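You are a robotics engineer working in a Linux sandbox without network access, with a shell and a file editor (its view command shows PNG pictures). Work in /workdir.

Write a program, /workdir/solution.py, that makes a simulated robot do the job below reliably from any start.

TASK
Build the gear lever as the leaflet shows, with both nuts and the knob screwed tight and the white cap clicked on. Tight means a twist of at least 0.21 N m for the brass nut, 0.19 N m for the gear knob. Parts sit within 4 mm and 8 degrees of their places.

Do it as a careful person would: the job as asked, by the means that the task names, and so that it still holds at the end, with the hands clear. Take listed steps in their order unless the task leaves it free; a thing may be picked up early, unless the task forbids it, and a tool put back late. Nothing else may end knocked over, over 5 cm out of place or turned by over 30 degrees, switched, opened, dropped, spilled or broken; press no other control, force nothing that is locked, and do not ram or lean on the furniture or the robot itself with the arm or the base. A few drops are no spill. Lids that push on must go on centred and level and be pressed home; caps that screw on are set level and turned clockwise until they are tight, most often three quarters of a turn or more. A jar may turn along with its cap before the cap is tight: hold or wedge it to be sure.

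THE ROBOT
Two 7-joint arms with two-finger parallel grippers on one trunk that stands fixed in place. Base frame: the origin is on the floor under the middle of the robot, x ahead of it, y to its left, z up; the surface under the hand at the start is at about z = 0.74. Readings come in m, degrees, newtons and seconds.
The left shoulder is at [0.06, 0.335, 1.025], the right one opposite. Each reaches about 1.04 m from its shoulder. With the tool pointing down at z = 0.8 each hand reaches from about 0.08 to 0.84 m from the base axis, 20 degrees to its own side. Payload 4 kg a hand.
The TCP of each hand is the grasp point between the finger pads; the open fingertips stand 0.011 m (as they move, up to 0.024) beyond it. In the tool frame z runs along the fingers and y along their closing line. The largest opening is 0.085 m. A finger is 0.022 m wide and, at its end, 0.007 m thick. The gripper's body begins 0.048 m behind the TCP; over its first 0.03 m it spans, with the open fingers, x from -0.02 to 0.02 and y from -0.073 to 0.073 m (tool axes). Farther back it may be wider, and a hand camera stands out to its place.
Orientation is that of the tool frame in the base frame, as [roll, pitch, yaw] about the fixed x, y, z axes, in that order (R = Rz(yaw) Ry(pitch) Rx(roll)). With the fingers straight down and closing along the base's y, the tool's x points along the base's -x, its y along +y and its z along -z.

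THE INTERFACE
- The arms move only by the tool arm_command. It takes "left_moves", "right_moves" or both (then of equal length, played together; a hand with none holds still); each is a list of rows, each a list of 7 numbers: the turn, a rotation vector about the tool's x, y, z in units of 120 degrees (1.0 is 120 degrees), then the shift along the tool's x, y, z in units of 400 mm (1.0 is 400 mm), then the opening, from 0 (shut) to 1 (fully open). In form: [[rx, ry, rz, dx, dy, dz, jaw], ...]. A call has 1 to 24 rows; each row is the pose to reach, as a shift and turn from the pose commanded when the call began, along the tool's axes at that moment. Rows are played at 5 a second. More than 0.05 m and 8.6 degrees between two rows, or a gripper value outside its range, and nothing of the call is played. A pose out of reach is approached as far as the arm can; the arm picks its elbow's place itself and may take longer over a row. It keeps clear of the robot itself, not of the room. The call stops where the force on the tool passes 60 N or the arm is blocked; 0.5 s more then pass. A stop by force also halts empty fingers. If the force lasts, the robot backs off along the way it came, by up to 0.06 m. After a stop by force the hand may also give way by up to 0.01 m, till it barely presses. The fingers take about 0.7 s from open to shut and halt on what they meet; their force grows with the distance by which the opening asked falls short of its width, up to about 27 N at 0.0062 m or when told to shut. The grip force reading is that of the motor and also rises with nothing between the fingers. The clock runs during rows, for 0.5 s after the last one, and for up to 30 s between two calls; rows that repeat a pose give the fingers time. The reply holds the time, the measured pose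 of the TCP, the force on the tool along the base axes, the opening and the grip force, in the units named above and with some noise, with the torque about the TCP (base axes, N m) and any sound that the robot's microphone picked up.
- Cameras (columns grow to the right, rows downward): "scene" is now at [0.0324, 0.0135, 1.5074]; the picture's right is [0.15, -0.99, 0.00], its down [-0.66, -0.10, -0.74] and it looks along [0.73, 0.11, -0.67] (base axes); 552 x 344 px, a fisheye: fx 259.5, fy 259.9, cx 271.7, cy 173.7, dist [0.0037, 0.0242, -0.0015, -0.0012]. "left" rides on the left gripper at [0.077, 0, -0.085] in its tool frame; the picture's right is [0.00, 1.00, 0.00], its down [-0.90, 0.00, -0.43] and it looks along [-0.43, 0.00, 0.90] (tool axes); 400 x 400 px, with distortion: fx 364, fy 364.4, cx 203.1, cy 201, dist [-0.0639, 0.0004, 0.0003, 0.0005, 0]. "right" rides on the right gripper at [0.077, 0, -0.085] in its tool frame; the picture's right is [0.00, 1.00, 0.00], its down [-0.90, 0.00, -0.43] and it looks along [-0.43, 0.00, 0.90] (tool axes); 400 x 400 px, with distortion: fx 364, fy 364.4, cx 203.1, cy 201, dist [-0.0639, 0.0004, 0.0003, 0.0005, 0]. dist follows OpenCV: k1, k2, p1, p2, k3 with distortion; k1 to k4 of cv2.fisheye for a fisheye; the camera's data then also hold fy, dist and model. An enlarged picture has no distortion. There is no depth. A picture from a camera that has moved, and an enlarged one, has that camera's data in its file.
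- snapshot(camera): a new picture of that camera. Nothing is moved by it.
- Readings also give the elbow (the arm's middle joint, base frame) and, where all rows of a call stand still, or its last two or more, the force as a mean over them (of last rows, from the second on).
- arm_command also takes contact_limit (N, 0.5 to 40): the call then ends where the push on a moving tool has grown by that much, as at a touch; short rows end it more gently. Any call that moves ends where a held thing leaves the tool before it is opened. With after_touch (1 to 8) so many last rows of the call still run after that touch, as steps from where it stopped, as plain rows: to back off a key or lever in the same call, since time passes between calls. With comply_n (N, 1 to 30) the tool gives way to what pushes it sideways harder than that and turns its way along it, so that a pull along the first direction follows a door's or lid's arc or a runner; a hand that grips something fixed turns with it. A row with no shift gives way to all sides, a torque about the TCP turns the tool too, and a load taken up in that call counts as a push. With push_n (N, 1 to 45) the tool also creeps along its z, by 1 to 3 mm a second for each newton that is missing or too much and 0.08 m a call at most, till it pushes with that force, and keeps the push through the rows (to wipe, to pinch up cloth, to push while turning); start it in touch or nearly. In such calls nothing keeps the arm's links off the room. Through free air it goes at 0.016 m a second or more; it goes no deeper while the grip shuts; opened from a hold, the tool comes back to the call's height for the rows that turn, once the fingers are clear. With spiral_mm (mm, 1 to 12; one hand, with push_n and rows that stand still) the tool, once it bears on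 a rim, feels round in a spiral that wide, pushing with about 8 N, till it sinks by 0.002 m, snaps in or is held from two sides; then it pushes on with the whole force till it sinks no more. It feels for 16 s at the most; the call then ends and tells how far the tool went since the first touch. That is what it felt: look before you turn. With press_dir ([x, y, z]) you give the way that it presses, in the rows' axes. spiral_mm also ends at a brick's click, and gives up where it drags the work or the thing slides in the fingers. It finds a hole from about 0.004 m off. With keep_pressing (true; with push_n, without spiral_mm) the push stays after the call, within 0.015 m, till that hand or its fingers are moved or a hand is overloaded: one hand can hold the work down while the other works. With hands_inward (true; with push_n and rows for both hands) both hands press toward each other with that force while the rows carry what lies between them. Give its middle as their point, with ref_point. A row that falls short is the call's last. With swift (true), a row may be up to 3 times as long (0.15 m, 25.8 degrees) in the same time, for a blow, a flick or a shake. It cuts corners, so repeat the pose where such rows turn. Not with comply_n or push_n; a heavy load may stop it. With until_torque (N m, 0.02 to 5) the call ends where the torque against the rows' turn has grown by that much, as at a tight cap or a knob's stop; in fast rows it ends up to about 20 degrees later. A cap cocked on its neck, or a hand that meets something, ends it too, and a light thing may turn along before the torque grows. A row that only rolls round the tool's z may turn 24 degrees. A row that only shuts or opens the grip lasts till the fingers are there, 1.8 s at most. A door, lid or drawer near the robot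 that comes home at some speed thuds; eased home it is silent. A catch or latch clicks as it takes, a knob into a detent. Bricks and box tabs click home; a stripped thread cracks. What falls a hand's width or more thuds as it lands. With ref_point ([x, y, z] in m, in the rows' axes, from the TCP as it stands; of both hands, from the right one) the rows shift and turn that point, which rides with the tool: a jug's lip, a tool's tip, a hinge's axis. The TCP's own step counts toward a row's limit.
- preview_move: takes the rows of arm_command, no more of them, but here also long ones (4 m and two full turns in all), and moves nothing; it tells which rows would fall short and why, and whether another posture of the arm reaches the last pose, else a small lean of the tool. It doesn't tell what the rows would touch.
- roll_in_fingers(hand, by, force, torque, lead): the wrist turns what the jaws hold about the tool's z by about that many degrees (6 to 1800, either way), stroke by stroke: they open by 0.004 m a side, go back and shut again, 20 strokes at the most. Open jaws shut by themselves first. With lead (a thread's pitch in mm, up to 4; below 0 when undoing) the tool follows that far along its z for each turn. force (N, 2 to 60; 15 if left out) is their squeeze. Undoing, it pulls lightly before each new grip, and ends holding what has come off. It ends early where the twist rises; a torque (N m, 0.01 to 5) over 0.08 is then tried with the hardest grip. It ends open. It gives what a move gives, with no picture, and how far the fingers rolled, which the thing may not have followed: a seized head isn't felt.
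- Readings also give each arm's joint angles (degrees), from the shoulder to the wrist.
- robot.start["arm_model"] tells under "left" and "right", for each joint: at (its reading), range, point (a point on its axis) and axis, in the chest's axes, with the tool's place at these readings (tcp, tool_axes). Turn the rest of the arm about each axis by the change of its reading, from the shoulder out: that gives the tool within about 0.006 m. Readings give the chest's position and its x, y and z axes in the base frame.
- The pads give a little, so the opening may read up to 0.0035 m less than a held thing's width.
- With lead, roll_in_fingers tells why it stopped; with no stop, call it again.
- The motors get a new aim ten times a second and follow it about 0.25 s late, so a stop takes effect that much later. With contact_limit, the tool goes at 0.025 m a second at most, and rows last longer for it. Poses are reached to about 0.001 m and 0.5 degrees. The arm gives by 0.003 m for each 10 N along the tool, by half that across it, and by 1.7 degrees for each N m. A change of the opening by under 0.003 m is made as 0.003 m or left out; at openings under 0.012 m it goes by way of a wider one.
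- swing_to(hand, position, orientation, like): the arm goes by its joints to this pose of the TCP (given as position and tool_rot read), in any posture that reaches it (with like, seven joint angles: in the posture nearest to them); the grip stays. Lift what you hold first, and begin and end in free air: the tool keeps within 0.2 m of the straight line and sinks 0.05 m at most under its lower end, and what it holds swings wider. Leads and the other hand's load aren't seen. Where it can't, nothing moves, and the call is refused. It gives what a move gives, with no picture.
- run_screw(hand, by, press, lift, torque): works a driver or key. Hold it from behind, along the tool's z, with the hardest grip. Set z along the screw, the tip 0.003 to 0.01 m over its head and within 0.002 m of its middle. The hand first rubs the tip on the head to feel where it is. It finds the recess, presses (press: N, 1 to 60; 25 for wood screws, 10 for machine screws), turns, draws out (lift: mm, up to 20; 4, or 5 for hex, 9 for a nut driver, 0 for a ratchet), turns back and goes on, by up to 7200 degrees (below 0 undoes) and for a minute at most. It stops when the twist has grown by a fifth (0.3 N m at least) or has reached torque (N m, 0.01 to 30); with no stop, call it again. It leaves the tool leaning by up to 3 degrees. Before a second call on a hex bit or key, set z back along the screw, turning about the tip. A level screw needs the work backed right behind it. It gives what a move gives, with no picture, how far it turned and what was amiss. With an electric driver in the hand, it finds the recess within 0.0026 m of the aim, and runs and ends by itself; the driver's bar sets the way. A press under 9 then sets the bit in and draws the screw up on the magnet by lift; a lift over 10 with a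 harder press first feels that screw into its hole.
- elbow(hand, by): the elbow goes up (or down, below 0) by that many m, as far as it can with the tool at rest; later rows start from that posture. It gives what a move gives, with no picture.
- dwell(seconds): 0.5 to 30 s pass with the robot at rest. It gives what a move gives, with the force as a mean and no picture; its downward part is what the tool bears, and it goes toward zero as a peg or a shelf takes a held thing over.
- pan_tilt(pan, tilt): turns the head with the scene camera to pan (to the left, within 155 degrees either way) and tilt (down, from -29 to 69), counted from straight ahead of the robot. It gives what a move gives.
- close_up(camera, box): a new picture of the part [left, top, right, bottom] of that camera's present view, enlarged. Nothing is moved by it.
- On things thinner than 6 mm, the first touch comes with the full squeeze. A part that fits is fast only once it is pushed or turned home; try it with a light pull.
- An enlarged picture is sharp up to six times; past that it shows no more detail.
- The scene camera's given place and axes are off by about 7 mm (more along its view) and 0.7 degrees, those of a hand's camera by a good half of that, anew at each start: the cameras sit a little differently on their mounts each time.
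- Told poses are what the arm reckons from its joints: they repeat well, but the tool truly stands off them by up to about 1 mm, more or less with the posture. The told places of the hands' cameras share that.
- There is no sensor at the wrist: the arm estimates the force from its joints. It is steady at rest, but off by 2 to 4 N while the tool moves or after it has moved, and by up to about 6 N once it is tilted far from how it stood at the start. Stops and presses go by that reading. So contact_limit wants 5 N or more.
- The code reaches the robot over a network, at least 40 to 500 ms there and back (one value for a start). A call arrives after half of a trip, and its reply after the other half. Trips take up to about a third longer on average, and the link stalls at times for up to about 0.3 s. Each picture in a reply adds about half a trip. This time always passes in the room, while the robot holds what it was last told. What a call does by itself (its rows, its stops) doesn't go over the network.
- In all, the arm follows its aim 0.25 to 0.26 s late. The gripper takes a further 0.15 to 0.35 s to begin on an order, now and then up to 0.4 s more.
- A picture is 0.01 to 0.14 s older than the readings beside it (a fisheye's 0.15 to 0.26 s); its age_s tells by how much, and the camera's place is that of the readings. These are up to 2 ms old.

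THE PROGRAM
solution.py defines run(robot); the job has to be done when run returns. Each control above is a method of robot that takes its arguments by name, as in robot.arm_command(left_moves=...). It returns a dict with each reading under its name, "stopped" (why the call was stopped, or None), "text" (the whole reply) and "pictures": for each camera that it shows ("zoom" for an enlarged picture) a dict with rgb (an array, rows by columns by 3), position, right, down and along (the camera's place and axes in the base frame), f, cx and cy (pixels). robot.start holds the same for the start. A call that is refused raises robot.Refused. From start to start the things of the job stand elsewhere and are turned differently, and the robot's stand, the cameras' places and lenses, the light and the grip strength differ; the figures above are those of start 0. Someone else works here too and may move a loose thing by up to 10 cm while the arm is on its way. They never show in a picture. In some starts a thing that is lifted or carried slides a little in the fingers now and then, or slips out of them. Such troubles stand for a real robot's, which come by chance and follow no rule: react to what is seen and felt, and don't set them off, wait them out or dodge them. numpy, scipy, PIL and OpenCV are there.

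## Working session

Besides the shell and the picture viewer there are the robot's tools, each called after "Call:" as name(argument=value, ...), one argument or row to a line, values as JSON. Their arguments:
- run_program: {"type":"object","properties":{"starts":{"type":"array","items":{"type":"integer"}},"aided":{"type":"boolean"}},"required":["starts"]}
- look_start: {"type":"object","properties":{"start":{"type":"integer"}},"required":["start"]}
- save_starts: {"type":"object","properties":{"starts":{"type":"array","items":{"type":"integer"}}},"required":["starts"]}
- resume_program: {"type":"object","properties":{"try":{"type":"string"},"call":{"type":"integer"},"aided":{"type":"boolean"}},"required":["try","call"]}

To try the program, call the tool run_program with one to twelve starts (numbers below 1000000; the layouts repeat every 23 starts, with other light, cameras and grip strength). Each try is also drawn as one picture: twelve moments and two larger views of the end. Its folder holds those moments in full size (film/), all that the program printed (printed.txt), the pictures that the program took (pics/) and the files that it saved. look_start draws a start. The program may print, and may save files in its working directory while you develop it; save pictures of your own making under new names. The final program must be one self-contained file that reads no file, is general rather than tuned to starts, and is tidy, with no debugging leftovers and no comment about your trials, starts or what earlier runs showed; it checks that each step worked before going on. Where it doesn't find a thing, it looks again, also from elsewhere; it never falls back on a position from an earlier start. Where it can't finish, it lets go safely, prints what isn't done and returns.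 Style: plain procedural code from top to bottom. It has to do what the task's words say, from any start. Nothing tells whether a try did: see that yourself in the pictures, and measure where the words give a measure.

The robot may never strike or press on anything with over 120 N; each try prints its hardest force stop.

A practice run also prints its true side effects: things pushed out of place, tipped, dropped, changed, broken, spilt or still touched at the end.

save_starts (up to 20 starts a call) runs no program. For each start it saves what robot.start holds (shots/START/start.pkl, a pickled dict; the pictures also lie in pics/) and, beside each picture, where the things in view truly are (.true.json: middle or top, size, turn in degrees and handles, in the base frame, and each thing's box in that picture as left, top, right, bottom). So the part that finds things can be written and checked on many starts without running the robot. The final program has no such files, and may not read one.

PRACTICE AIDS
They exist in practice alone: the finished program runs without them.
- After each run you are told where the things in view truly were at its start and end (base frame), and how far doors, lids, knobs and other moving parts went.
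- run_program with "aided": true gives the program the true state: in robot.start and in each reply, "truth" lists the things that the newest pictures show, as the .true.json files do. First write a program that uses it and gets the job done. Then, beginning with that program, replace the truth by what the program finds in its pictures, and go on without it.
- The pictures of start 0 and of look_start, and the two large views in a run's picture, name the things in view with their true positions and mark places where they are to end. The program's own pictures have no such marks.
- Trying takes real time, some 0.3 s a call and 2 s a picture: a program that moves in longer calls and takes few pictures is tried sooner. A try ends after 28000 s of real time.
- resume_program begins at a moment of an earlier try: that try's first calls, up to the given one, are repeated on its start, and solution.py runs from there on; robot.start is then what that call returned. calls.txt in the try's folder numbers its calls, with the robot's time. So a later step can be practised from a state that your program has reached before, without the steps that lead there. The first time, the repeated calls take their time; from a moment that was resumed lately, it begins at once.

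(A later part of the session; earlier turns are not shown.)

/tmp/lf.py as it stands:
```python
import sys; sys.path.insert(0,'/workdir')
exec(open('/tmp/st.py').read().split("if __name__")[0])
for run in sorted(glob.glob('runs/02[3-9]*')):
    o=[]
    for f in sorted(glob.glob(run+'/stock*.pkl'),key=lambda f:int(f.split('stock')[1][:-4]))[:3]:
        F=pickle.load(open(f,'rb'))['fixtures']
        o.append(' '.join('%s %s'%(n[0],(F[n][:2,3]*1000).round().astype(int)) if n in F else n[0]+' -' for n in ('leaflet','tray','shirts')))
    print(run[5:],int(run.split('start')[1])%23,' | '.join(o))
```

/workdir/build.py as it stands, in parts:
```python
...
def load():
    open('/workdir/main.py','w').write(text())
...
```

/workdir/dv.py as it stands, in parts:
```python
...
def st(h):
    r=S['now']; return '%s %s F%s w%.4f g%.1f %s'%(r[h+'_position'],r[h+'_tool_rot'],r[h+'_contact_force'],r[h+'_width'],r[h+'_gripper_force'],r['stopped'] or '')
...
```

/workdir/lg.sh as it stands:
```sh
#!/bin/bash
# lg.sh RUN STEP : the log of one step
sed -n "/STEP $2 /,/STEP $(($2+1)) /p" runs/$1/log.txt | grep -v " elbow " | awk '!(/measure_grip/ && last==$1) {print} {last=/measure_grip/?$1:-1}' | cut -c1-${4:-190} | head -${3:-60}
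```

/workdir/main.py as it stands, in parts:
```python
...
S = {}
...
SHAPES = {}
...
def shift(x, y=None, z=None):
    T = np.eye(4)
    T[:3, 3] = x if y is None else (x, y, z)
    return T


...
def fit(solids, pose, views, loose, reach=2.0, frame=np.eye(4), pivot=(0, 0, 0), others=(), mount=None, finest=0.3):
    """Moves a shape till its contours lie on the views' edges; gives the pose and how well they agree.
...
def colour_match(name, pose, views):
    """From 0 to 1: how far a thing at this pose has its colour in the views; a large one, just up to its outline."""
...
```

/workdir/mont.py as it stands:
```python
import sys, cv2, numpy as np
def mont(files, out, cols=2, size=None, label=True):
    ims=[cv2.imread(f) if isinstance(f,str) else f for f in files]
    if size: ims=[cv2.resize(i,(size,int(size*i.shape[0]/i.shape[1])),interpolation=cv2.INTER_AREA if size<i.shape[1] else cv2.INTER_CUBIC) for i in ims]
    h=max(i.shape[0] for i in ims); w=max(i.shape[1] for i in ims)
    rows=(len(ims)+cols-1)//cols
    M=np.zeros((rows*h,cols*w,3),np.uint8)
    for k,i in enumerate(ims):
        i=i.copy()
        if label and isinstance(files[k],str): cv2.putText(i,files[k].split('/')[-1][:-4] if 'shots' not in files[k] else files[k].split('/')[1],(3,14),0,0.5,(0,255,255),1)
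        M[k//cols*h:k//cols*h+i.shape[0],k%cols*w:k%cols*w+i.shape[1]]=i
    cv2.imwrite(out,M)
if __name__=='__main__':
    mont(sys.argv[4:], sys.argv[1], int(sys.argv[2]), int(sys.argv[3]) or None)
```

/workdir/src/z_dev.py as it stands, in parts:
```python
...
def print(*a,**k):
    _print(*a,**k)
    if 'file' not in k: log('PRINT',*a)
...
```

```bash
cd /workdir && cat /tmp/v1.py; cat dbg.py; python3 /tmp/lf.py; ls runs/025_start24/*.pkl
```

```text
import sys; sys.path.insert(0,'/workdir')
exec(open('/tmp/st.py').read().split("if __name__")[0])
D=load_stock(sys.argv[1]); V=D['views']
imgs=[]
for i in eval(sys.argv[2]):
    v=V[i]; img=v['rgb'][:,:,::-1].copy()
    m=explained(v); e=cv2.morphologyEx((m==1).astype(np.uint8),cv2.MORPH_GRADIENT,np.ones((2,2))); img[e>0]=(0,0,255)
    for n,p in D['parts']:
        draw(v,SHAPES[n],p,img); u=project(v,centre(n,p)); cv2.putText(img,n,(int(u[0]),int(u[1])),0,0.4,(0,255,255),1)
    imgs.append(img)
for n,p in D['fixtures'].items(): print(n,p[:3,3].round(3),round(heading(p)))
tile(imgs,2,640)
import build; build.load()
import pickle,time,glob,sys
from main import *
import main
SHAPES.update(make_shapes())
from mont import mont
NAMES={'lever housing':'housing','gear lever':'lever','cream ball seat':'cream seat','blue ball seat':'blue seat','rubber cushion':'cushion','cover plate':'plate','cover spacer':'spacer','lever boot':'boot','reverse collar':'collar','collar spring':'spring','brass nut':'nut','gear knob':'knob','gate cap':'cap','first yellow parts board':'first board','second yellow parts board':'second board','wash basket':'tray','folded work t-shirt':'shirts','gear lever leaflet':'leaflet'}
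def draw(view,solids,pose,img=None,sc=1,col=(0,255,0),others=()):
    if img is None: img=cv2.resize(view['rgb'][:,:,::-1],None,fx=sc,fy=sc,interpolation=cv2.INTER_CUBIC).copy()
    pts,_,rim=seen_contours(view,solids,pose,1,others)
    for (u,v),r in zip((project(view,pts)+0.5)*sc-0.5,rim):
        cv2.circle(img,(int(round(u)),int(round(v))),0 if sc<2 else 1,col if r else (255,0,255),-1)
    return img
def crop(view,P,size,out=200):
    u=project(view,np.array(P)); d=carried(inverse(camera(view)),np.array(P))[2]; k=out/(view['f']*size/d)
    M=np.array([[k,0,out/2-k*u[0]],[0,k,out/2-k*u[1]]])
    v={kk:vv for kk,vv in view.items() if kk in('hand','told','grippers','distance')}
    v.update(rgb=cv2.warpAffine(view['rgb'],M,(out,out),flags=cv2.INTER_CUBIC),f=view['f']*k,centre=k*view['centre']+M[:,2]); return v
def load_fit(run,n):
    D=pickle.load(open(glob.glob(f'/workdir/runs/{run}*/fits/%03d.pkl'%n)[0],'rb'))
    for v in D['views']: v['rgb']=cv2.imdecode(v['rgb'],1)
    S.update(mount=D['mount'],gains=D['gains'],built={}); SHAPES.setdefault('bare housing',SHAPES['housing']); SHAPES['housing']=SHAPES['bare housing']
    S['fixtures']=D.get('fixtures') or {'housing':D['housing']}
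    for k,z in D['built'].items(): note_built(next(s for s in STEPS if s[:2]==k[:2]),z)
    return D
def tile(imgs,cols,size,out='/tmp/s.png'):
    imgs=[cv2.resize(i,(size,size),interpolation=cv2.INTER_AREA if i.shape[0]>size else cv2.INTER_CUBIC) for i in imgs]; imgs+=[imgs[0]*0]*(-len(imgs)%cols)
    cv2.imwrite(out,np.vstack([np.hstack(imgs[i:i+cols]) for i in range(0,len(imgs),cols)]))
def label(img,t): cv2.putText(img,t,(4,14),0,0.45,(0,0,0),3); cv2.putText(img,t,(4,14),0,0.45,(0,255,255),1); return img
023_start1 1 l [ 830 -199] t [696 451] s [ 674 -697] | l [ 830 -199] t [696 451] s [ 674 -697] | l [ 830 -199] t [696 451] s [ 674 -697]
023_start10 10 l [777  79] t [647 550] s [ 607 -594]
023_start11 11 l [781  12] t [646 600] s [ 630 -546] | l [781  12] t [646 600] s [ 630 -546] | l [781  12] t [646 600] s [ 630 -546]
023_start2 2 l [882 -88] t [748 499] s [ 730 -645]
023_start4 4 l [791 -23] t [647 550] s [ 610 -596] | l [791 -23] t [647 550] s [ 610 -596] | l [791 -23] t [647 550] s [ 610 -596]
023_start5 5 l [832 -29] t [699 654] s [ 680 -497] | l [832 -29] t [699 654] s [ 680 -497]
023_start7 7 l [784   0] t [649 450] s [ 624 -696] | l [784   0] t [649 450] s [ 624 -696] | l - t [649 450] s [ 624 -696]
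023_start8 8 l [844  21] t [698 601] s [ 679 -545] | l [844  21] t [698 601] s [ 679 -545] | l - t [698 601] s [ 679 -545]
024_start0 0 l [789  18] t [648 601] s [ 630 -546] | l [789  18] t [648 601] s [ 629 -546] | l - t [648 601] s [ 629 -546]
024_start10 10 l [777  80] t [648 550] s [ 629 -594]
024_start11 11 l [781  12] t [647 600] s [ 630 -546]
024_start2 2 l [881 -88] t [748 499] s [ 730 -645]
024_start3 3 l [837  -1] t [700 602] s [ 679 -546]
024_start4 4 l [791 -11] t [647 550] s [ 610 -596]
024_start5 5 l [832 -29] t [699 654] s [ 679 -496]
024_start8 8 l [844  20] t [698 600] s [ 679 -545] | l [844  20] t [698 600] s [ 679 -545]
025_start24 1 l [832 -66] t [697 450] s [ 680 -696] | l [832 -66] t [697 450] s [ 680 -696] | l - t [697 450] s [ 680 -696]
025_start25 2 l [881 -86] t [749 501] s [ 730 -646] | l - t [749 501] s [ 734 -646] | l - t [749 501] s [ 734 -646]
025_start26 3 l [838   0] t [696 601] s [ 681 -548] | l - t [696 601] s [ 681 -548] | l [838   0] t [696 601] s [ 681 -548]
025_start29 6 l [767 -31] t [646 600] s [ 612 -547]
025_start30 7 l [782   2] t [648 453] s [ 627 -697]
025_start31 8 l [846  19] t [697 602] s [ 680 -547] | l - t [697 602] s [ 680 -547] | l [846  19] t [697 602] s [ 680 -547]
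025_start32 9 l [ 843 -166] t [698 500] s [ 677 -645] | l - t [698 500] s [ 677 -645]
025_start33 10 l [778  72] t [648 552] s [ 630 -596] | l [778  72] t [648 552] s [ 630 -596]
runs/025_start24/state0.pkl
runs/025_start24/state1.pkl
runs/025_start24/state2.pkl
runs/025_start24/state3.pkl
runs/025_start24/state4.pkl
runs/025_start24/state5.pkl
runs/025_start24/stock126.pkl
runs/025_start24/stock208.pkl
runs/025_start24/stock464.pkl
runs/025_start24/stock65.pkl
```

```bash
cd /workdir && python3 /tmp/v1.py runs/025_start24/stock65.pkl "(2,3,4,6)"
```

```text
housing [ 0.693 -0.127  0.74 ] 149
second board [ 0.664 -0.388  0.74 ] -94
first board [0.645 0.134 0.74 ] -101
tray [0.697 0.45  0.74 ] -90
leaflet [ 0.832 -0.066  0.74 ] -91
shirts [ 0.68  -0.696  0.74 ] -91
```

View /tmp/s.png

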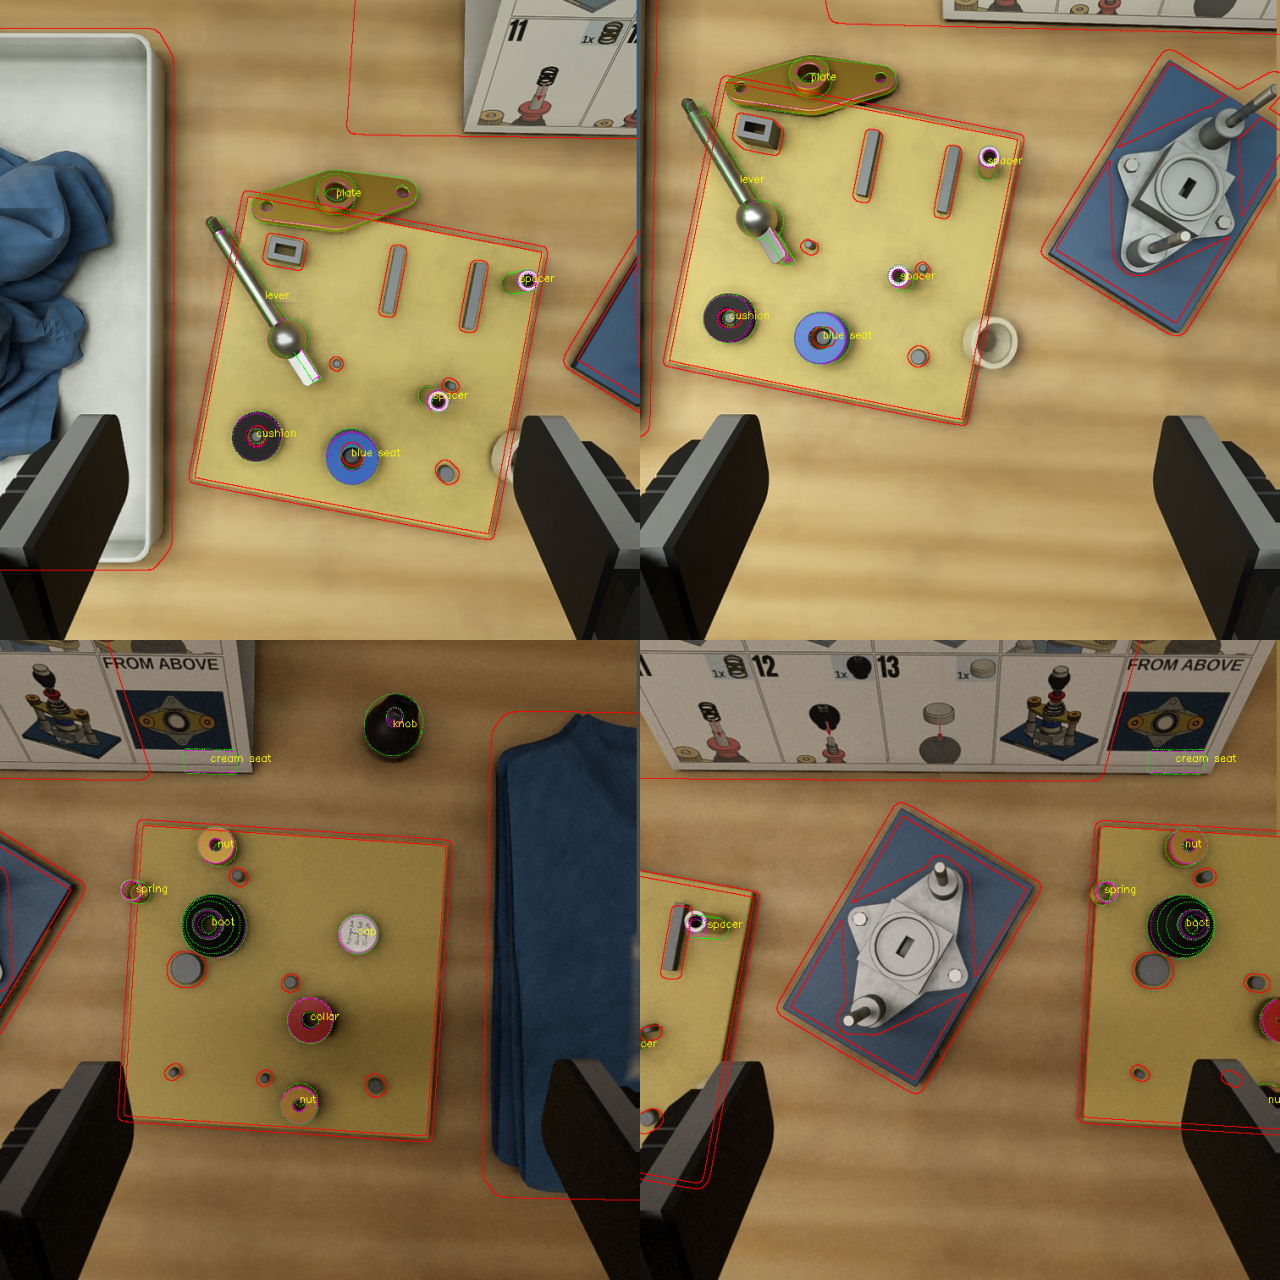

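```bash
cd /workdir && cat > /tmp/lf2.py <<'E'
import sys; sys.path.insert(0,'/workdir')
exec(open('/tmp/st.py').read().split("if __name__")[0])
for run in sorted(glob.glob('runs/02[3-9]*')):
    f=min(glob.glob(run+'/stock*.pkl'),key=lambda f:int(f.split('stock')[1][:-4]))
    D=pickle.load(open(f,'rb'))
    for v in D['views']: v['rgb']=cv2.imdecode(v['rgb'],1)
    S.update(mount=D['mount'],gains=D['gains'],built={},fixtures=D['fixtures']); V=D['views']
    o=[]
    for n in ('leaflet','tray','shirts'):
        p=D['fixtures'][n]; xs=np.arange(-0.2,0.2,0.005); t0=time.process_time()
        c=[colour_match(n,p@shift(x,0,0),V) for x in xs]; q=p@shift(xs[np.argmax(c)],0,0)
        q2,sc=fit(SHAPES[n][:1],q,V,(9,9,0.1,0.01,0.01,3),4.0,finest=0.6)
        o.append('%s y%.0f -> %.0f -> %.0f (%.2f/%.2f, %.2f)'%(n[0],p[1,3]*1000,q[1,3]*1000,q2[1,3]*1000,colour_match(n,p,V),max(c),sc))
    print(run[5:],int(run.split('start')[1])%23,' | '.join(o),'%.1f'%(time.process_time()-t0),flush=True)
E
python3 /tmp/lf2.py
```

```text
023_start1 1 l y-199 -> -159 -> -162 (0.64/0.88, 0.55) | t y451 -> 451 -> 451 (1.00/1.00, 0.69) | s y-697 -> -707 -> -707 (0.82/0.88, 0.19) 1.0
023_start10 10 l y79 -> 74 -> 77 (0.82/0.84, 0.50) | t y550 -> 555 -> 554 (1.00/1.00, 0.68) | s y-594 -> -604 -> -603 (0.89/0.91, 0.16) 1.0
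023_start11 11 l y12 -> 12 -> 12 (0.82/0.82, 0.57) | t y600 -> 610 -> 605 (1.00/1.00, 0.51) | s y-546 -> -551 -> -552 (0.86/0.89, 0.27) 0.9
023_start2 2 l y-88 -> -88 -> -88 (0.89/0.89, 0.78) | t y499 -> 509 -> 508 (1.00/1.00, 0.45) | s y-645 -> -650 -> -651 (0.86/0.89, 0.29) 0.9
023_start4 4 l y-23 -> -23 -> -23 (0.80/0.80, 0.44) | t y550 -> 555 -> 554 (1.00/1.00, 0.62) | s y-596 -> -606 -> -604 (0.88/0.91, 0.33) 1.0
023_start5 5 l y-29 -> -44 -> -40 (0.81/0.91, 0.72) | t y654 -> 654 -> 654 (1.00/1.00, 0.50) | s y-497 -> -502 -> -500 (0.88/0.89, 0.26) 1.0
023_start7 7 l y0 -> -5 -> -2 (0.77/0.80, 0.53) | t y450 -> 440 -> 443 (0.91/0.92, 0.32) | s y-696 -> -696 -> -696 (0.92/0.92, 0.46) 1.0
023_start8 8 l y21 -> 21 -> 21 (0.83/0.83, 0.63) | t y601 -> 601 -> 601 (0.98/0.98, 0.52) | s y-545 -> -550 -> -551 (0.90/0.92, 0.32) 0.9
024_start0 0 l y18 -> 18 -> 18 (0.80/0.80, 0.55) | t y601 -> 611 -> 607 (1.00/1.00, 0.54) | s y-546 -> -551 -> -552 (0.86/0.89, 0.27) 0.9
024_start10 10 l y80 -> 75 -> 77 (0.82/0.83, 0.52) | t y550 -> 555 -> 554 (1.00/1.00, 0.69) | s y-594 -> -604 -> -602 (0.85/0.90, 0.22) 1.0
024_start11 11 l y12 -> 7 -> 10 (0.79/0.80, 0.44) | t y600 -> 605 -> 603 (1.00/1.00, 0.39) | s y-546 -> -551 -> -552 (0.86/0.89, 0.27) 0.9
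024_start2 2 l y-88 -> -88 -> -88 (0.90/0.90, 0.78) | t y499 -> 509 -> 508 (1.00/1.00, 0.39) | s y-645 -> -650 -> -651 (0.86/0.89, 0.33) 0.9
024_start3 3 l y-1 -> -1 -> -2 (0.90/0.90, 0.66) | t y602 -> 612 -> 607 (0.98/0.98, 0.50) | s y-546 -> -551 -> -553 (0.89/0.91, 0.32) 0.9
024_start4 4 l y-11 -> -26 -> -22 (0.78/0.82, 0.47) | t y550 -> 555 -> 554 (1.00/1.00, 0.63) | s y-596 -> -606 -> -604 (0.89/0.91, 0.32) 0.9
024_start5 5 l y-29 -> -44 -> -40 (0.80/0.90, 0.60) | t y654 -> 654 -> 654 (1.00/1.00, 0.46) | s y-496 -> -501 -> -500 (0.87/0.88, 0.25) 0.9
024_start8 8 l y20 -> 20 -> 20 (0.86/0.86, 0.64) | t y600 -> 600 -> 600 (0.98/0.98, 0.43) | s y-545 -> -550 -> -551 (0.91/0.92, 0.31) 0.9
025_start24 1 l y-66 -> -156 -> -156 (0.61/0.91, 0.67) | t y450 -> 450 -> 450 (1.00/1.00, 0.56) | s y-696 -> -706 -> -704 (0.81/0.88, 0.28) 0.9
025_start25 2 l y-86 -> -91 -> -87 (0.88/0.90, 0.74) | t y501 -> 506 -> 504 (1.00/1.00, 0.72) | s y-646 -> -651 -> -652 (0.86/0.90, 0.31) 1.0
025_start26 3 l y-0 -> -5 -> -3 (0.87/0.89, 0.61) | t y601 -> 611 -> 606 (0.98/0.99, 0.45) | s y-548 -> -553 -> -554 (0.89/0.92, 0.29) 0.9
025_start29 6 l y-31 -> -36 -> -33 (0.80/0.82, 0.57) | t y600 -> 610 -> 605 (1.00/1.00, 0.35) | s y-547 -> -552 -> -553 (0.84/0.88, 0.25) 0.9
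025_start30 7 l y2 -> -3 -> 0 (0.72/0.75, 0.39) | t y453 -> 448 -> 450 (0.92/0.94, 0.38) | s y-697 -> -707 -> -705 (0.91/0.95, 0.32) 0.9
025_start31 8 l y19 -> 19 -> 19 (0.83/0.83, 0.66) | t y602 -> 612 -> 607 (0.99/0.99, 0.59) | s y-547 -> -552 -> -553 (0.89/0.92, 0.29) 0.9
025_start32 9 l y-166 -> -166 -> -166 (0.89/0.89, 0.67) | t y500 -> 510 -> 509 (1.00/1.00, 0.40) | s y-645 -> -650 -> -651 (0.89/0.91, 0.26) 0.9
025_start33 10 l y72 -> 77 -> 78 (0.81/0.83, 0.58) | t y552 -> 557 -> 555 (1.00/1.00, 0.69) | s y-596 -> -606 -> -604 (0.85/0.90, 0.33) 0.9
```

```bash
cd /workdir && grep -n "slipped\|left the tool\|thud" runs/02[3-5]*/log.txt | cut -c1-260; ./lg.sh 025_start26 6 70 200
```

```text
runs/023_start1/log.txt:175: 346  668     arm_command left {} stopped in row 3 (left hand): the held thing left the tool; the commanded pose is now the measured one [] [773.6 167.8 811.8] [-1.4, 0.0, -0.5]
runs/023_start1/log.txt:178: 346  668 PRINT Trouble: the left hand was stopped: stopped in row 3 (left hand): the held thing left the tool; the commanded pose is now the measured one.
runs/023_start1/log.txt:424:1136 2135     arm_command right {} stopped in row 6 (right hand): the held thing left the tool; the commanded pose is now the measured one ['heard: thud'] [588.3 -74.3 965.4] [-0.7, 4.4, -1.6]
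runs/023_start1/log.txt:427:1136 2135 PRINT Trouble: the right hand was stopped: stopped in row 6 (right hand): the held thing left the tool; the commanded pose is now the measured one.
runs/023_start11/log.txt:152: 307  594     arm_command left {} stopped in row 4 (left hand): the held thing left the tool; the commanded pose is now the measured one [] [692.9 188.8 829.7] [0.8, -0.5, -1.4]
runs/023_start11/log.txt:155: 307  594 PRINT Trouble: the left hand was stopped: stopped in row 4 (left hand): the held thing left the tool; the commanded pose is now the measured one.
runs/023_start4/log.txt:33: 116  192     arm_command left {} stopped in row 4 (left hand): the held thing left the tool; the commanded pose is now the measured one [] [700.6 354.6 825.8] [0.7, -0.3, 2.1]
runs/023_start4/log.txt:36: 116  192 PRINT Trouble: the left hand was stopped: stopped in row 4 (left hand): the held thing left the tool; the commanded pose is now the measured one.
runs/023_start4/log.txt:59: 204  338     arm_command left {} stopped in row 5 (left hand): the held thing left the tool; the commanded pose is now the measured one ['heard: thud'] [446.6 21.7 1031.6] [2.9, 3.0, 3.3]
runs/023_start4/log.txt:62: 204  338 PRINT Trouble: the left hand was stopped: stopped in row 5 (left hand): the held thing left the tool; the commanded pose is now the measured one.
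runs/023_start4/log.txt:184: 439  713     arm_command left {} stopped in row 4 (left hand): the held thing left the tool; the commanded pose is now the measured one [] [713.4 318.0 833.8] [0.3, -1.0, 0.0]
runs/023_start4/log.txt:187: 439  713 PRINT Trouble: the left hand was stopped: stopped in row 4 (left hand): the held thing left the tool; the commanded pose is now the measured one.
runs/023_start4/log.txt:271: 612  997     arm_command left {} stopped in row 6 (left hand): the held thing left the tool; the commanded pose is now the measured one ['heard: thud'] [719.2 112.6 968.1] [-0.5, -0.8, 1.4]
runs/023_start4/log.txt:274: 612  997 PRINT Trouble: the left hand was stopped: stopped in row 6 (left hand): the held thing left the tool; the commanded pose is now the measured one.
runs/024_start0/log.txt:72: 189  332     arm_command left {} stopped in row 4 (left hand): the held thing left the tool; the commanded pose is now the measured one [] [690.5 367.2 830.5] [0.6, 1.0, 1.1]
runs/024_start0/log.txt:75: 189  332 PRINT Trouble: the left hand was stopped: stopped in row 4 (left hand): the held thing left the tool; the commanded pose is now the measured one.
runs/024_start0/log.txt:257: 587 1018     arm_command right {} stopped in row 4 (right hand): the held thing left the tool; the commanded pose is now the measured one [] [694.6 -258.9 821.6] [-0.4, -0.4, -0.5]
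runs/024_start0/log.txt:260: 587 1018 PRINT Trouble: the right hand was stopped: stopped in row 4 (right hand): the held thing left the tool; the commanded pose is now the measured one.
runs/025_start25/log.txt:150: 311  628     arm_command left {} stopped in row 23 (left hand): the held thing left the tool; the commanded pose is now the measured one ['heard: thud'] [654.8 22.7 967.9] [1.4, 0.0, 0.9]
runs/025_start25/log.txt:153: 311  628 PRINT Trouble: the left hand was stopped: stopped in row 23 (left hand): the held thing left the tool; the commanded pose is now the measured one.
runs/025_start25/log.txt:154: 312  628     arm_command left {} stopped in row 1 (left hand): the held thing left the tool; the commanded pose is now the measured one [] [654.8 22.9 968.1] [1.2, 0.0, 1.1]
runs/025_start25/log.txt:221: 655 1327     arm_command right {} stopped in row 5 (right hand): the held thing left the tool; the commanded pose is now the measured one [] [606.0 -170.5 866.7] [1.8, -0.2, 1.7]
runs/025_start25/log.txt:224: 655 1327 PRINT Trouble: the right hand was stopped: stopped in row 5 (right hand): the held thing left the tool; the commanded pose is now the measured one.
runs/025_start26/log.txt:18:  85  176     arm_command left {} stopped in row 8 (left hand): the held thing left the tool; the commanded pose is now the measured one ['heard: thud'] [669.6 227.3 923.8] [0.2, -0.3, 0.0]
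runs/025_start26/log.txt:21:  85  176 PRINT Trouble: the left hand was stopped: stopped in row 8 (left hand): the held thing left the tool; the commanded pose is now the measured one.
runs/025_start26/log.txt:211: 533 1055     arm_command left {'contact_limit': 10} stopped in row 1 (left hand): the held thing left the tool; the commanded pose is now the measured one [] [645.0 40.2 945.5] [0.5, -1.0, 0.3]
runs/025_start30/log.txt:310: 874 1504     arm_command right {} stopped in row 6 (right hand): the held thing left the tool; the commanded pose is now the measured one [] [599.9 -124.8 931.2] [2.9, -0.5, 0.3]
runs/025_start30/log.txt:311: 876 1507   stop: stopped in row 6 (right hand): the held thing left the tool; the commanded pose is now the measured one w 0.0432 [2.9, -0.5, 0.3]
runs/025_start31/log.txt:105: 227  374     arm_command left {} stopped in row 11 (left hand): the held thing left the tool; the commanded pose is now the measured one [] [605.1 49.4 957.2] [-0.5, -0.7, 0.1]
runs/025_start31/log.txt:108: 227  374 PRINT Trouble: the left hand was stopped: stopped in row 11 (left hand): the held thing left the tool; the commanded pose is now the measured one.
runs/025_start31/log.txt:377:1086 1879     arm_command right {} stopped in row 4 (right hand): the held thing left the tool; the commanded pose is now the measured one [] [756.5 -329.5 824.4] [2.2, 1.3, -1.2]
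runs/025_start31/log.txt:380:1086 1879 PRINT Trouble: the right hand was stopped: stopped in row 4 (right hand): the held thing left the tool; the commanded pose is now the measured one.
 502 1002 STEP 6 plate cpu 455
 509 1017   fit96 refind plate 0.51 3 views at [744 272 765] moved [-0 1 0] err[-0.3 0.6 0.3] tilt 14.6/15
 509 1017  take left plate slant 0 lean 15 tip 9.5 clearance 9
 514 1029   fit97 take plate 0.61 moved [0.4 -0.5 0.1] [-0.8  1.3  0.1] err[-0.4 -0.3 -0.0] tilt 13.3/15
 519 1037   feel short 0.0 dz 0.0
 520 1039   took plate w 29.9 40.8 [1.0, -1.4, 1.0]
 523 1041   fit98 measure_grip plate 0.64 moved [-0.2 0.3 0.1] [-0.  -0.1  0.2] err[-0.4 0.0 -0.1] tilt 13.3/15
 523 1041  seating left 2.8
 526 1045   fit101 measure_grip plate 0.65 moved [-0.4 -0.9 -0.1] [ 0.1 -0.1  0. ] err[-1.6 -0.3 0.3] tilt 0.4/1
 527 1045   fit104 find_housing housing 0.54 moved [-0.1 0.3 -0.0] [-0.  0.  0.] err[-0.2 0.5] yaw 20.9/-159.0
 533 1055     arm_command left {'contact_limit': 10} stopped in row 1 (left hand): the held thing left the tool; the commanded pose is now the measured one [] [645.0 40.2 945.5] [0.5, -1.0, 0.3]
 533 1055   feel short 82.6 dz 82.6
 533 1055   lowered True foot [0.1 -0.3 89.3] [0.5, -1.0, 0.3]
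 537 1058   fit105 shows plate 0.32 moved [0.6 0.4 0.7] [ 0.1 -0.3 -0.4] err[-0.8 -0.3 -0.1] tilt 0.3/0
 545 1078   fit106 in_place housing 0.35 moved [-0.5 -0.1 0.2] [-0. -0.  0.] err[0.3 0.7] yaw 20.9/-159.0
 545 1078   fit107 shows plate 0.24 moved [0.5 -0.7 0.4] [-0.9  0.3  0.4] err[-1.1 0.2 -0.1] tilt 1.0/0
 545 1078 PRINT Trouble: the plate does not show in its place.
 545 1078  push_down
 547 1085   fit108 find_housing housing 0.30 moved [-0.4 0.7 -0.0] [-0.  0. -0.] err[-0.1 -0.1] yaw 20.9/-159.0
 547 1085  search
 588 1120 stock ['housing', 'second board', 'first board', 'tray', 'leaflet', 'shirts'] [('collar', '[604 -321 759]'), ('plate', '[767 -276 766]'), ('knob', '[763 -100 760]'), ('boot', '[578 -236 767]
 588 1120 PRINT Trouble: the housing was not where it had been.
 596 1172   fit109 in_place housing 0.35 moved [0.0 0.2 0.1] [-0.   0.  -0.1] err[0.5 0.6] yaw 20.9/-159.0
 596 1172   fit110 shows plate 0.23 moved [-0.4 0.6 0.2] [ 0.1 -0.6 -0.5] err[0.6 0.1 -1.2] tilt 0.8/0
 603 1190   fit111 refind plate 0.14 3 views at [771 -272 761] moved [4 4 -5] err[126.2 -312.1 -68.8] tilt 19.8/0
 603 1190  search
 647 1234 stock ['housing', 'second board', 'first board', 'tray', 'leaflet', 'shirts'] [('collar', '[604 -321 760]'), ('plate', '[605 -322 762]'), ('plate', '[576 -236 768]'), ('plate', '[606 -323 76
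 655 1280   fit112 refind plate 0.12 3 views at [604 -322 760] moved [-1 -0 -2] err[-40.8 -361.5 -69.9] tilt 7.6/0
 663 1304   fit113 refind plate 0.15 3 views at [569 -253 758] moved [-6 -17 -10] err[-75.5 -292.8 -72.2] tilt 6.5/0
 673 1337   fit114 refind plate 0.12 6 views at [570 -246 757] moved [1 7 -1] err[-74.7 -286.0 -72.7] tilt 3.6/0
 682 1367   fit115 refind plate 0.11 3 views at [606 -321 758] moved [-0 2 -4] err[-38.8 -360.8 -71.5] tilt 0.0/0
 682 1367 PRINT Trouble: the plate is not to be found.
 682 1367  push_down
 685 1379   fit116 find_housing housing 0.30 moved [-0.7 0.6 0.0] [-0.  0.  0.] err[-0.1 -0.1] yaw 20.9/-159.0
 689 1385   work left sweep 0 lean 0 [ 26.9  53.6   2.7  36.8  -2.3  89.7 -31.2]
 690 1390   feel short 0.0 dz -0.8
 700 1412   fit117 in_place housing 0.33 moved [-1.0 0.5 0.2] [0. 0. 0.] err[0.3 0.9] yaw 20.9/-159.0
 700 1412   fit118 shows plate 0.23 moved [0.6 -0.7 0.1] [-0.6 -0.3 -0. ] err[-1.2 0.3 -0.3] tilt 0.6/0
 700 1412  search
 741 1450 stock ['housing', 'second board', 'first board', 'tray', 'leaflet', 'shirts'] [('collar', '[604 -322 759]'), ('plate', '[769 -281 760]'), ('plate', '[604 -322 764]'), ('plate', '[577 -235 77
 748 1494   fit119 refind plate 0.14 3 views at [770 -271 763] moved [1 9 3] err[125.1 -311.5 -66.8] tilt 21.8/0
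 757 1518   fit120 refind plate 0.12 3 views at [603 -321 760] moved [-1 1 -3] err[-42.0 -361.1 -69.7] tilt 10.2/0
 765 1540   fit121 refind plate 0.15 3 views at [569 -234 776] moved [-9 0 2] err[-76.2 -274.3 -54.0] tilt 15.4/0
 773 1564   fit122 refind plate 0.12 6 views at [569 -235 776] moved [0 -1 -0] err[-76.1 -275.0 -54.4] tilt 14.1/0
 773 1564 PRINT Trouble: the plate is not to be found.
 782 1597   fit123 in_place housing 0.34 moved [0.2 -0.1 -0.0] [-0. -0. -0.] err[0.3 0.7] yaw 20.9/-159.0
 782 1597   fit124 shows plate 0.24 moved [0.5 -0.7 0.0] [-0.7 -0.   0.1] err[-1.1 0.2 -0.4] tilt 0.7/0
 782 1597  search
 829 1649 stock ['housing', 'second board', 'first board', 'tray', 'shirts'] [('collar', '[604 -321 760]'), ('plate', '[605 -322 761]'), ('plate', '[605 -322 762]'), ('plate', '[585 -237 759]'), ('pla
 837 1697   fit125 refind plate 0.12 3 views at [605 -321 760] moved [-1 0 -1] err[-40.4 -361.4 -70.1] tilt 6.9/0
 846 1720   fit126 refind plate 0.13 3 views at [605 -321 760] moved [-0 1 -2] err[-40.4 -360.7 -69.8] tilt 13.1/0
 854 1741   fit127 refind plate 0.16 3 views at [569 -254 759] moved [-16 -18 0] err[-75.7 -294.2 -70.7] tilt 6.0/0
 864 1774   fit128 refind plate 0.11 6 views at [582 -232 763] moved [12 22 4] err[-63.3 -272.4 -66.8] tilt 0.9/0
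 873 1804   fit129 refind plate 0.16 3 views at [568 -235 758] moved [-0 18 -8] err[-77.5 -275.2 -71.5] tilt 0.0/0
 883 1835   fit130 refind plate 0.13 6 views at [568 -235 758] moved [0 -0 0] err[-77.2 -275.4 -71.5] tilt 0.0/0
 883 1835 PRINT Trouble: the plate is not to be found.
 883 1835  push_down
 886 1851   fit131 find_housing housing 0.30 moved [-0.5 0.5 0.0] [-0.  0.  0.] err[-0.2 0.2] yaw 20.9/-159.0
 886 1851  search
 927 1885 stock ['housing', 'second board', 'first board', 'tray', 'leaflet', 'shirts'] [('collar', '[604 -321 759]'), ('plate', '[769 -280 760]'), ('knob', '[762 -100 761]'), ('boot', '[578 -236 768]
 927 1885 PRINT Trouble: the housing was not where it had been.
 935 1937   fit132 in_place housing 0.34 moved [0.1 0.2 0.0] [-0.   0.  -0.1] err[0.4 0.7] yaw 21.0/-159.0
 935 1937   fit133 shows plate 0.22 moved [-0.5 0.6 -0.1] [-1.  -0.6 -0.4] err[0.5 0.0 -1.5] tilt 1.2/0
 942 1954   fit134 refind plate 0.13 3 views at [767 -274 763] moved [-2 7 2] err[121.8 -313.8 -67.4] tilt 20.1/0
 942 1954  search
 984 1996 stock ['housing', 'second board', 'first board', 'tray', 'leaflet', 'shirts'] [('collar', '[604 -322 760]'), ('plate', '[767 -277 767]'), ('plate', '[575 -238 769]'), ('plate', '[577 -235 77
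 991 2041   fit135 refind plate 0.14 3 views at [770 -282 762] moved [3 -6 -4] err[124.8 -322.3 -67.7] tilt 25.9/0
 998 2057   fit136 refind plate 0.15 3 views at [575 -236 767] moved [-0 2 -2] err[-69.9 -276.1 -62.9] tilt 3.9/0
1004 2072   fit137 refind plate 0.13 6 views at [575 -236 766] moved [-0 -0 -1] err[-70.2 -276.1 -63.5] tilt 0.0/0
1013 2101   fit138 refind plate 0.15 3 views at [569 -249 760] moved [-9 -14 -13] err[-76.4 -288.6 -69.8] tilt 14.1/0
```

```bash
cd /workdir && ./lg.sh 025_start32 9 40 230; grep -h -B1 -A3 "spiral" runs/025*/log.txt | cut -c1-330 | head -40
```

```text
 692 1297 STEP 9 boot cpu 210
 700 1310   fit120 refind boot 0.51 3 views at [638 -223 763] moved [-0 -0 -1] err[-0.8 -0.6 0.1] tilt 16.9/18
 700 1310  take right boot slant 8 lean 11 tip 1.0 clearance 7
 702 1319   fit121 take boot 0.47 moved [0.1 0.3 -0.1] [-0.3 -0.6 -0.4] err[0.1 -0.7 0.0] tilt 17.3/18
 707 1327   feel short 0.0 dz -0.0
 708 1329   took boot w 40.1 41.4 [0.3, -0.2, 0.8]
 710 1331   fit122 measure_grip boot 0.25 moved [-0.6 0.1 -0.0] [ 0.  -0.   0.1] err[-0.2 0.2 -0.4] tilt 17.3/19
 710 1331  seating right 2.4
 712 1334   fit123 measure_grip boot 0.25 moved [-0.5 0.4 0.0] [-0.  -0.  -0.1] err[-1.5 0.0 -0.2] tilt 0.3/2
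 713 1334   fit124 find_housing housing 0.53 moved [0.1 0.2 0.0] [ 0.  -0.  -0.1] err[-0.1 -0.3] yaw 89.4/-90.0
 714 1334   fit125 aim lever 0.52 moved [-0.1 0.2 -0.0] [0.1 0.  0. ] err[-0.3 -1.0 0.0] tilt 0.1/0
 717 1342     arm_command right {'contact_limit': 10} stopped in row 12 (right hand): the force on the tool changed by as much as was asked; the commanded pose now lies on the row's line, as far along as the tool got [] [640.9 -87
 717 1342   feel short 31.5 dz 31.5
 718 1354     arm_command right {'push_n': 10, 'spiral_mm': 4} stopped in row 2 (right hand): it sank and bears again, or is held from two sides; the commanded pose is now the measured one ['stopped in row 2 (right hand): it sank 
 719 1355   feel short 0.0 dz -0.8
 719 1355   lowered True foot [-5.0 -0.8 11.9] [-0.1, 1.5, -0.4]
 722 1358   fit126 shows boot 0.23 moved [1.0 0.4 -1.0] [0.1 1.2 0. ] err[2.4 0.3 9.3] tilt 1.2/2
 729 1372   fit127 in_place housing 0.43 moved [-0.2 -0.5 -0.2] [ 0. -0.  0.] err[-0.7 -0.2] yaw 89.4/-90.0
 729 1372   fit128 shows boot 0.17 moved [0.4 0.3 0.2] [-1.1 -1.9 -2.2] err[-8.9 0.8 5.1] tilt 3.1/2
 729 1372 PRINT Trouble: the boot does not show in its place.
 729 1372  push_down
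 731 1380   fit129 find_housing housing 0.51 moved [-0.0 0.5 0.0] [0. 0. 0.] err[-0.2 -0.2] yaw 89.4/-90.0
 735 1385   work right sweep 0 lean 0 [25.5 48.8  8.1 44.3 -6.1 87.4 69.3]
 736 1390     arm_command right {'contact_limit': 8} stopped in row 18 (right hand): the force on the tool changed by as much as was asked; the commanded pose now lies on the row's line, as far along as the tool got [] [641.4 -87.
 736 1390   feel short 5.1 dz 5.0
 737 1397     arm_command right {'push_n': 8, 'spiral_mm': 2} stopped in row 2 (right hand): it sank and bears again, or is held from two sides; the commanded pose is now the measured one ['stopped in row 2 (right hand): it sank a
 738 1398   feel short 0.0 dz 0.4
 747 1416   fit130 in_place housing 0.48 moved [-0.2 -0.6 -0.1] [ 0. -0. -0.] err[-0.8 -0.0] yaw 89.4/-90.0
 747 1416   fit131 shows boot 0.49 moved [-0.4 0.4 -0.1] [0.3 1.2 0. ] err[-1.0 -1.0 -0.8] tilt 1.2/0
 747 1416 STEP 10 collar cpu 226
 697 1140   feel short 32.6 dz 32.6
 698 1148     arm_command right {'push_n': 10, 'spiral_mm': 4} stopped in row 2 (right hand): it sank and bears again, or is held from two sides; the commanded pose is now the measured one ['stopped in row 2 (right hand): it sank and bears again, or is held from two sides; the commanded pose is now the measured one'] [599.3 47.8
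 699 1148   feel short 0.0 dz -0.1
 699 1148   lowered True foot [0.4 0.2 11.0] [-0.4, 2.0, 0.3]
 702 1151   fit119 shows boot 0.52 moved [-0.1 0.7 -0.4] [-0.6 -0.7 -0. ] err[1.1 1.0 -0.5] tilt 0.9/0
--
 717 1342   feel short 31.5 dz 31.5
 718 1354     arm_command right {'push_n': 10, 'spiral_mm': 4} stopped in row 2 (right hand): it sank and bears again, or is held from two sides; the commanded pose is now the measured one ['stopped in row 2 (right hand): it sank and bears again, or is held from two sides; the commanded pose is now the measured one'] [640.2 -92.
 719 1355   feel short 0.0 dz -0.8
 719 1355   lowered True foot [-5.0 -0.8 11.9] [-0.1, 1.5, -0.4]
 722 1358   fit126 shows boot 0.23 moved [1.0 0.4 -1.0] [0.1 1.2 0. ] err[2.4 0.3 9.3] tilt 1.2/2
--
 736 1390   feel short 5.1 dz 5.0
 737 1397     arm_command right {'push_n': 8, 'spiral_mm': 2} stopped in row 2 (right hand): it sank and bears again, or is held from two sides; the commanded pose is now the measured one ['stopped in row 2 (right hand): it sank and bears again, or is held from two sides; the commanded pose is now the measured one'] [641.8 -84.4
 738 1398   feel short 0.0 dz 0.4
 747 1416   fit130 in_place housing 0.48 moved [-0.2 -0.6 -0.1] [ 0. -0. -0.] err[-0.8 -0.0] yaw 89.4/-90.0
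 747 1416   fit131 shows boot 0.49 moved [-0.4 0.4 -0.1] [0.3 1.2 0. ] err[-1.0 -1.0 -0.8] tilt 1.2/0
```

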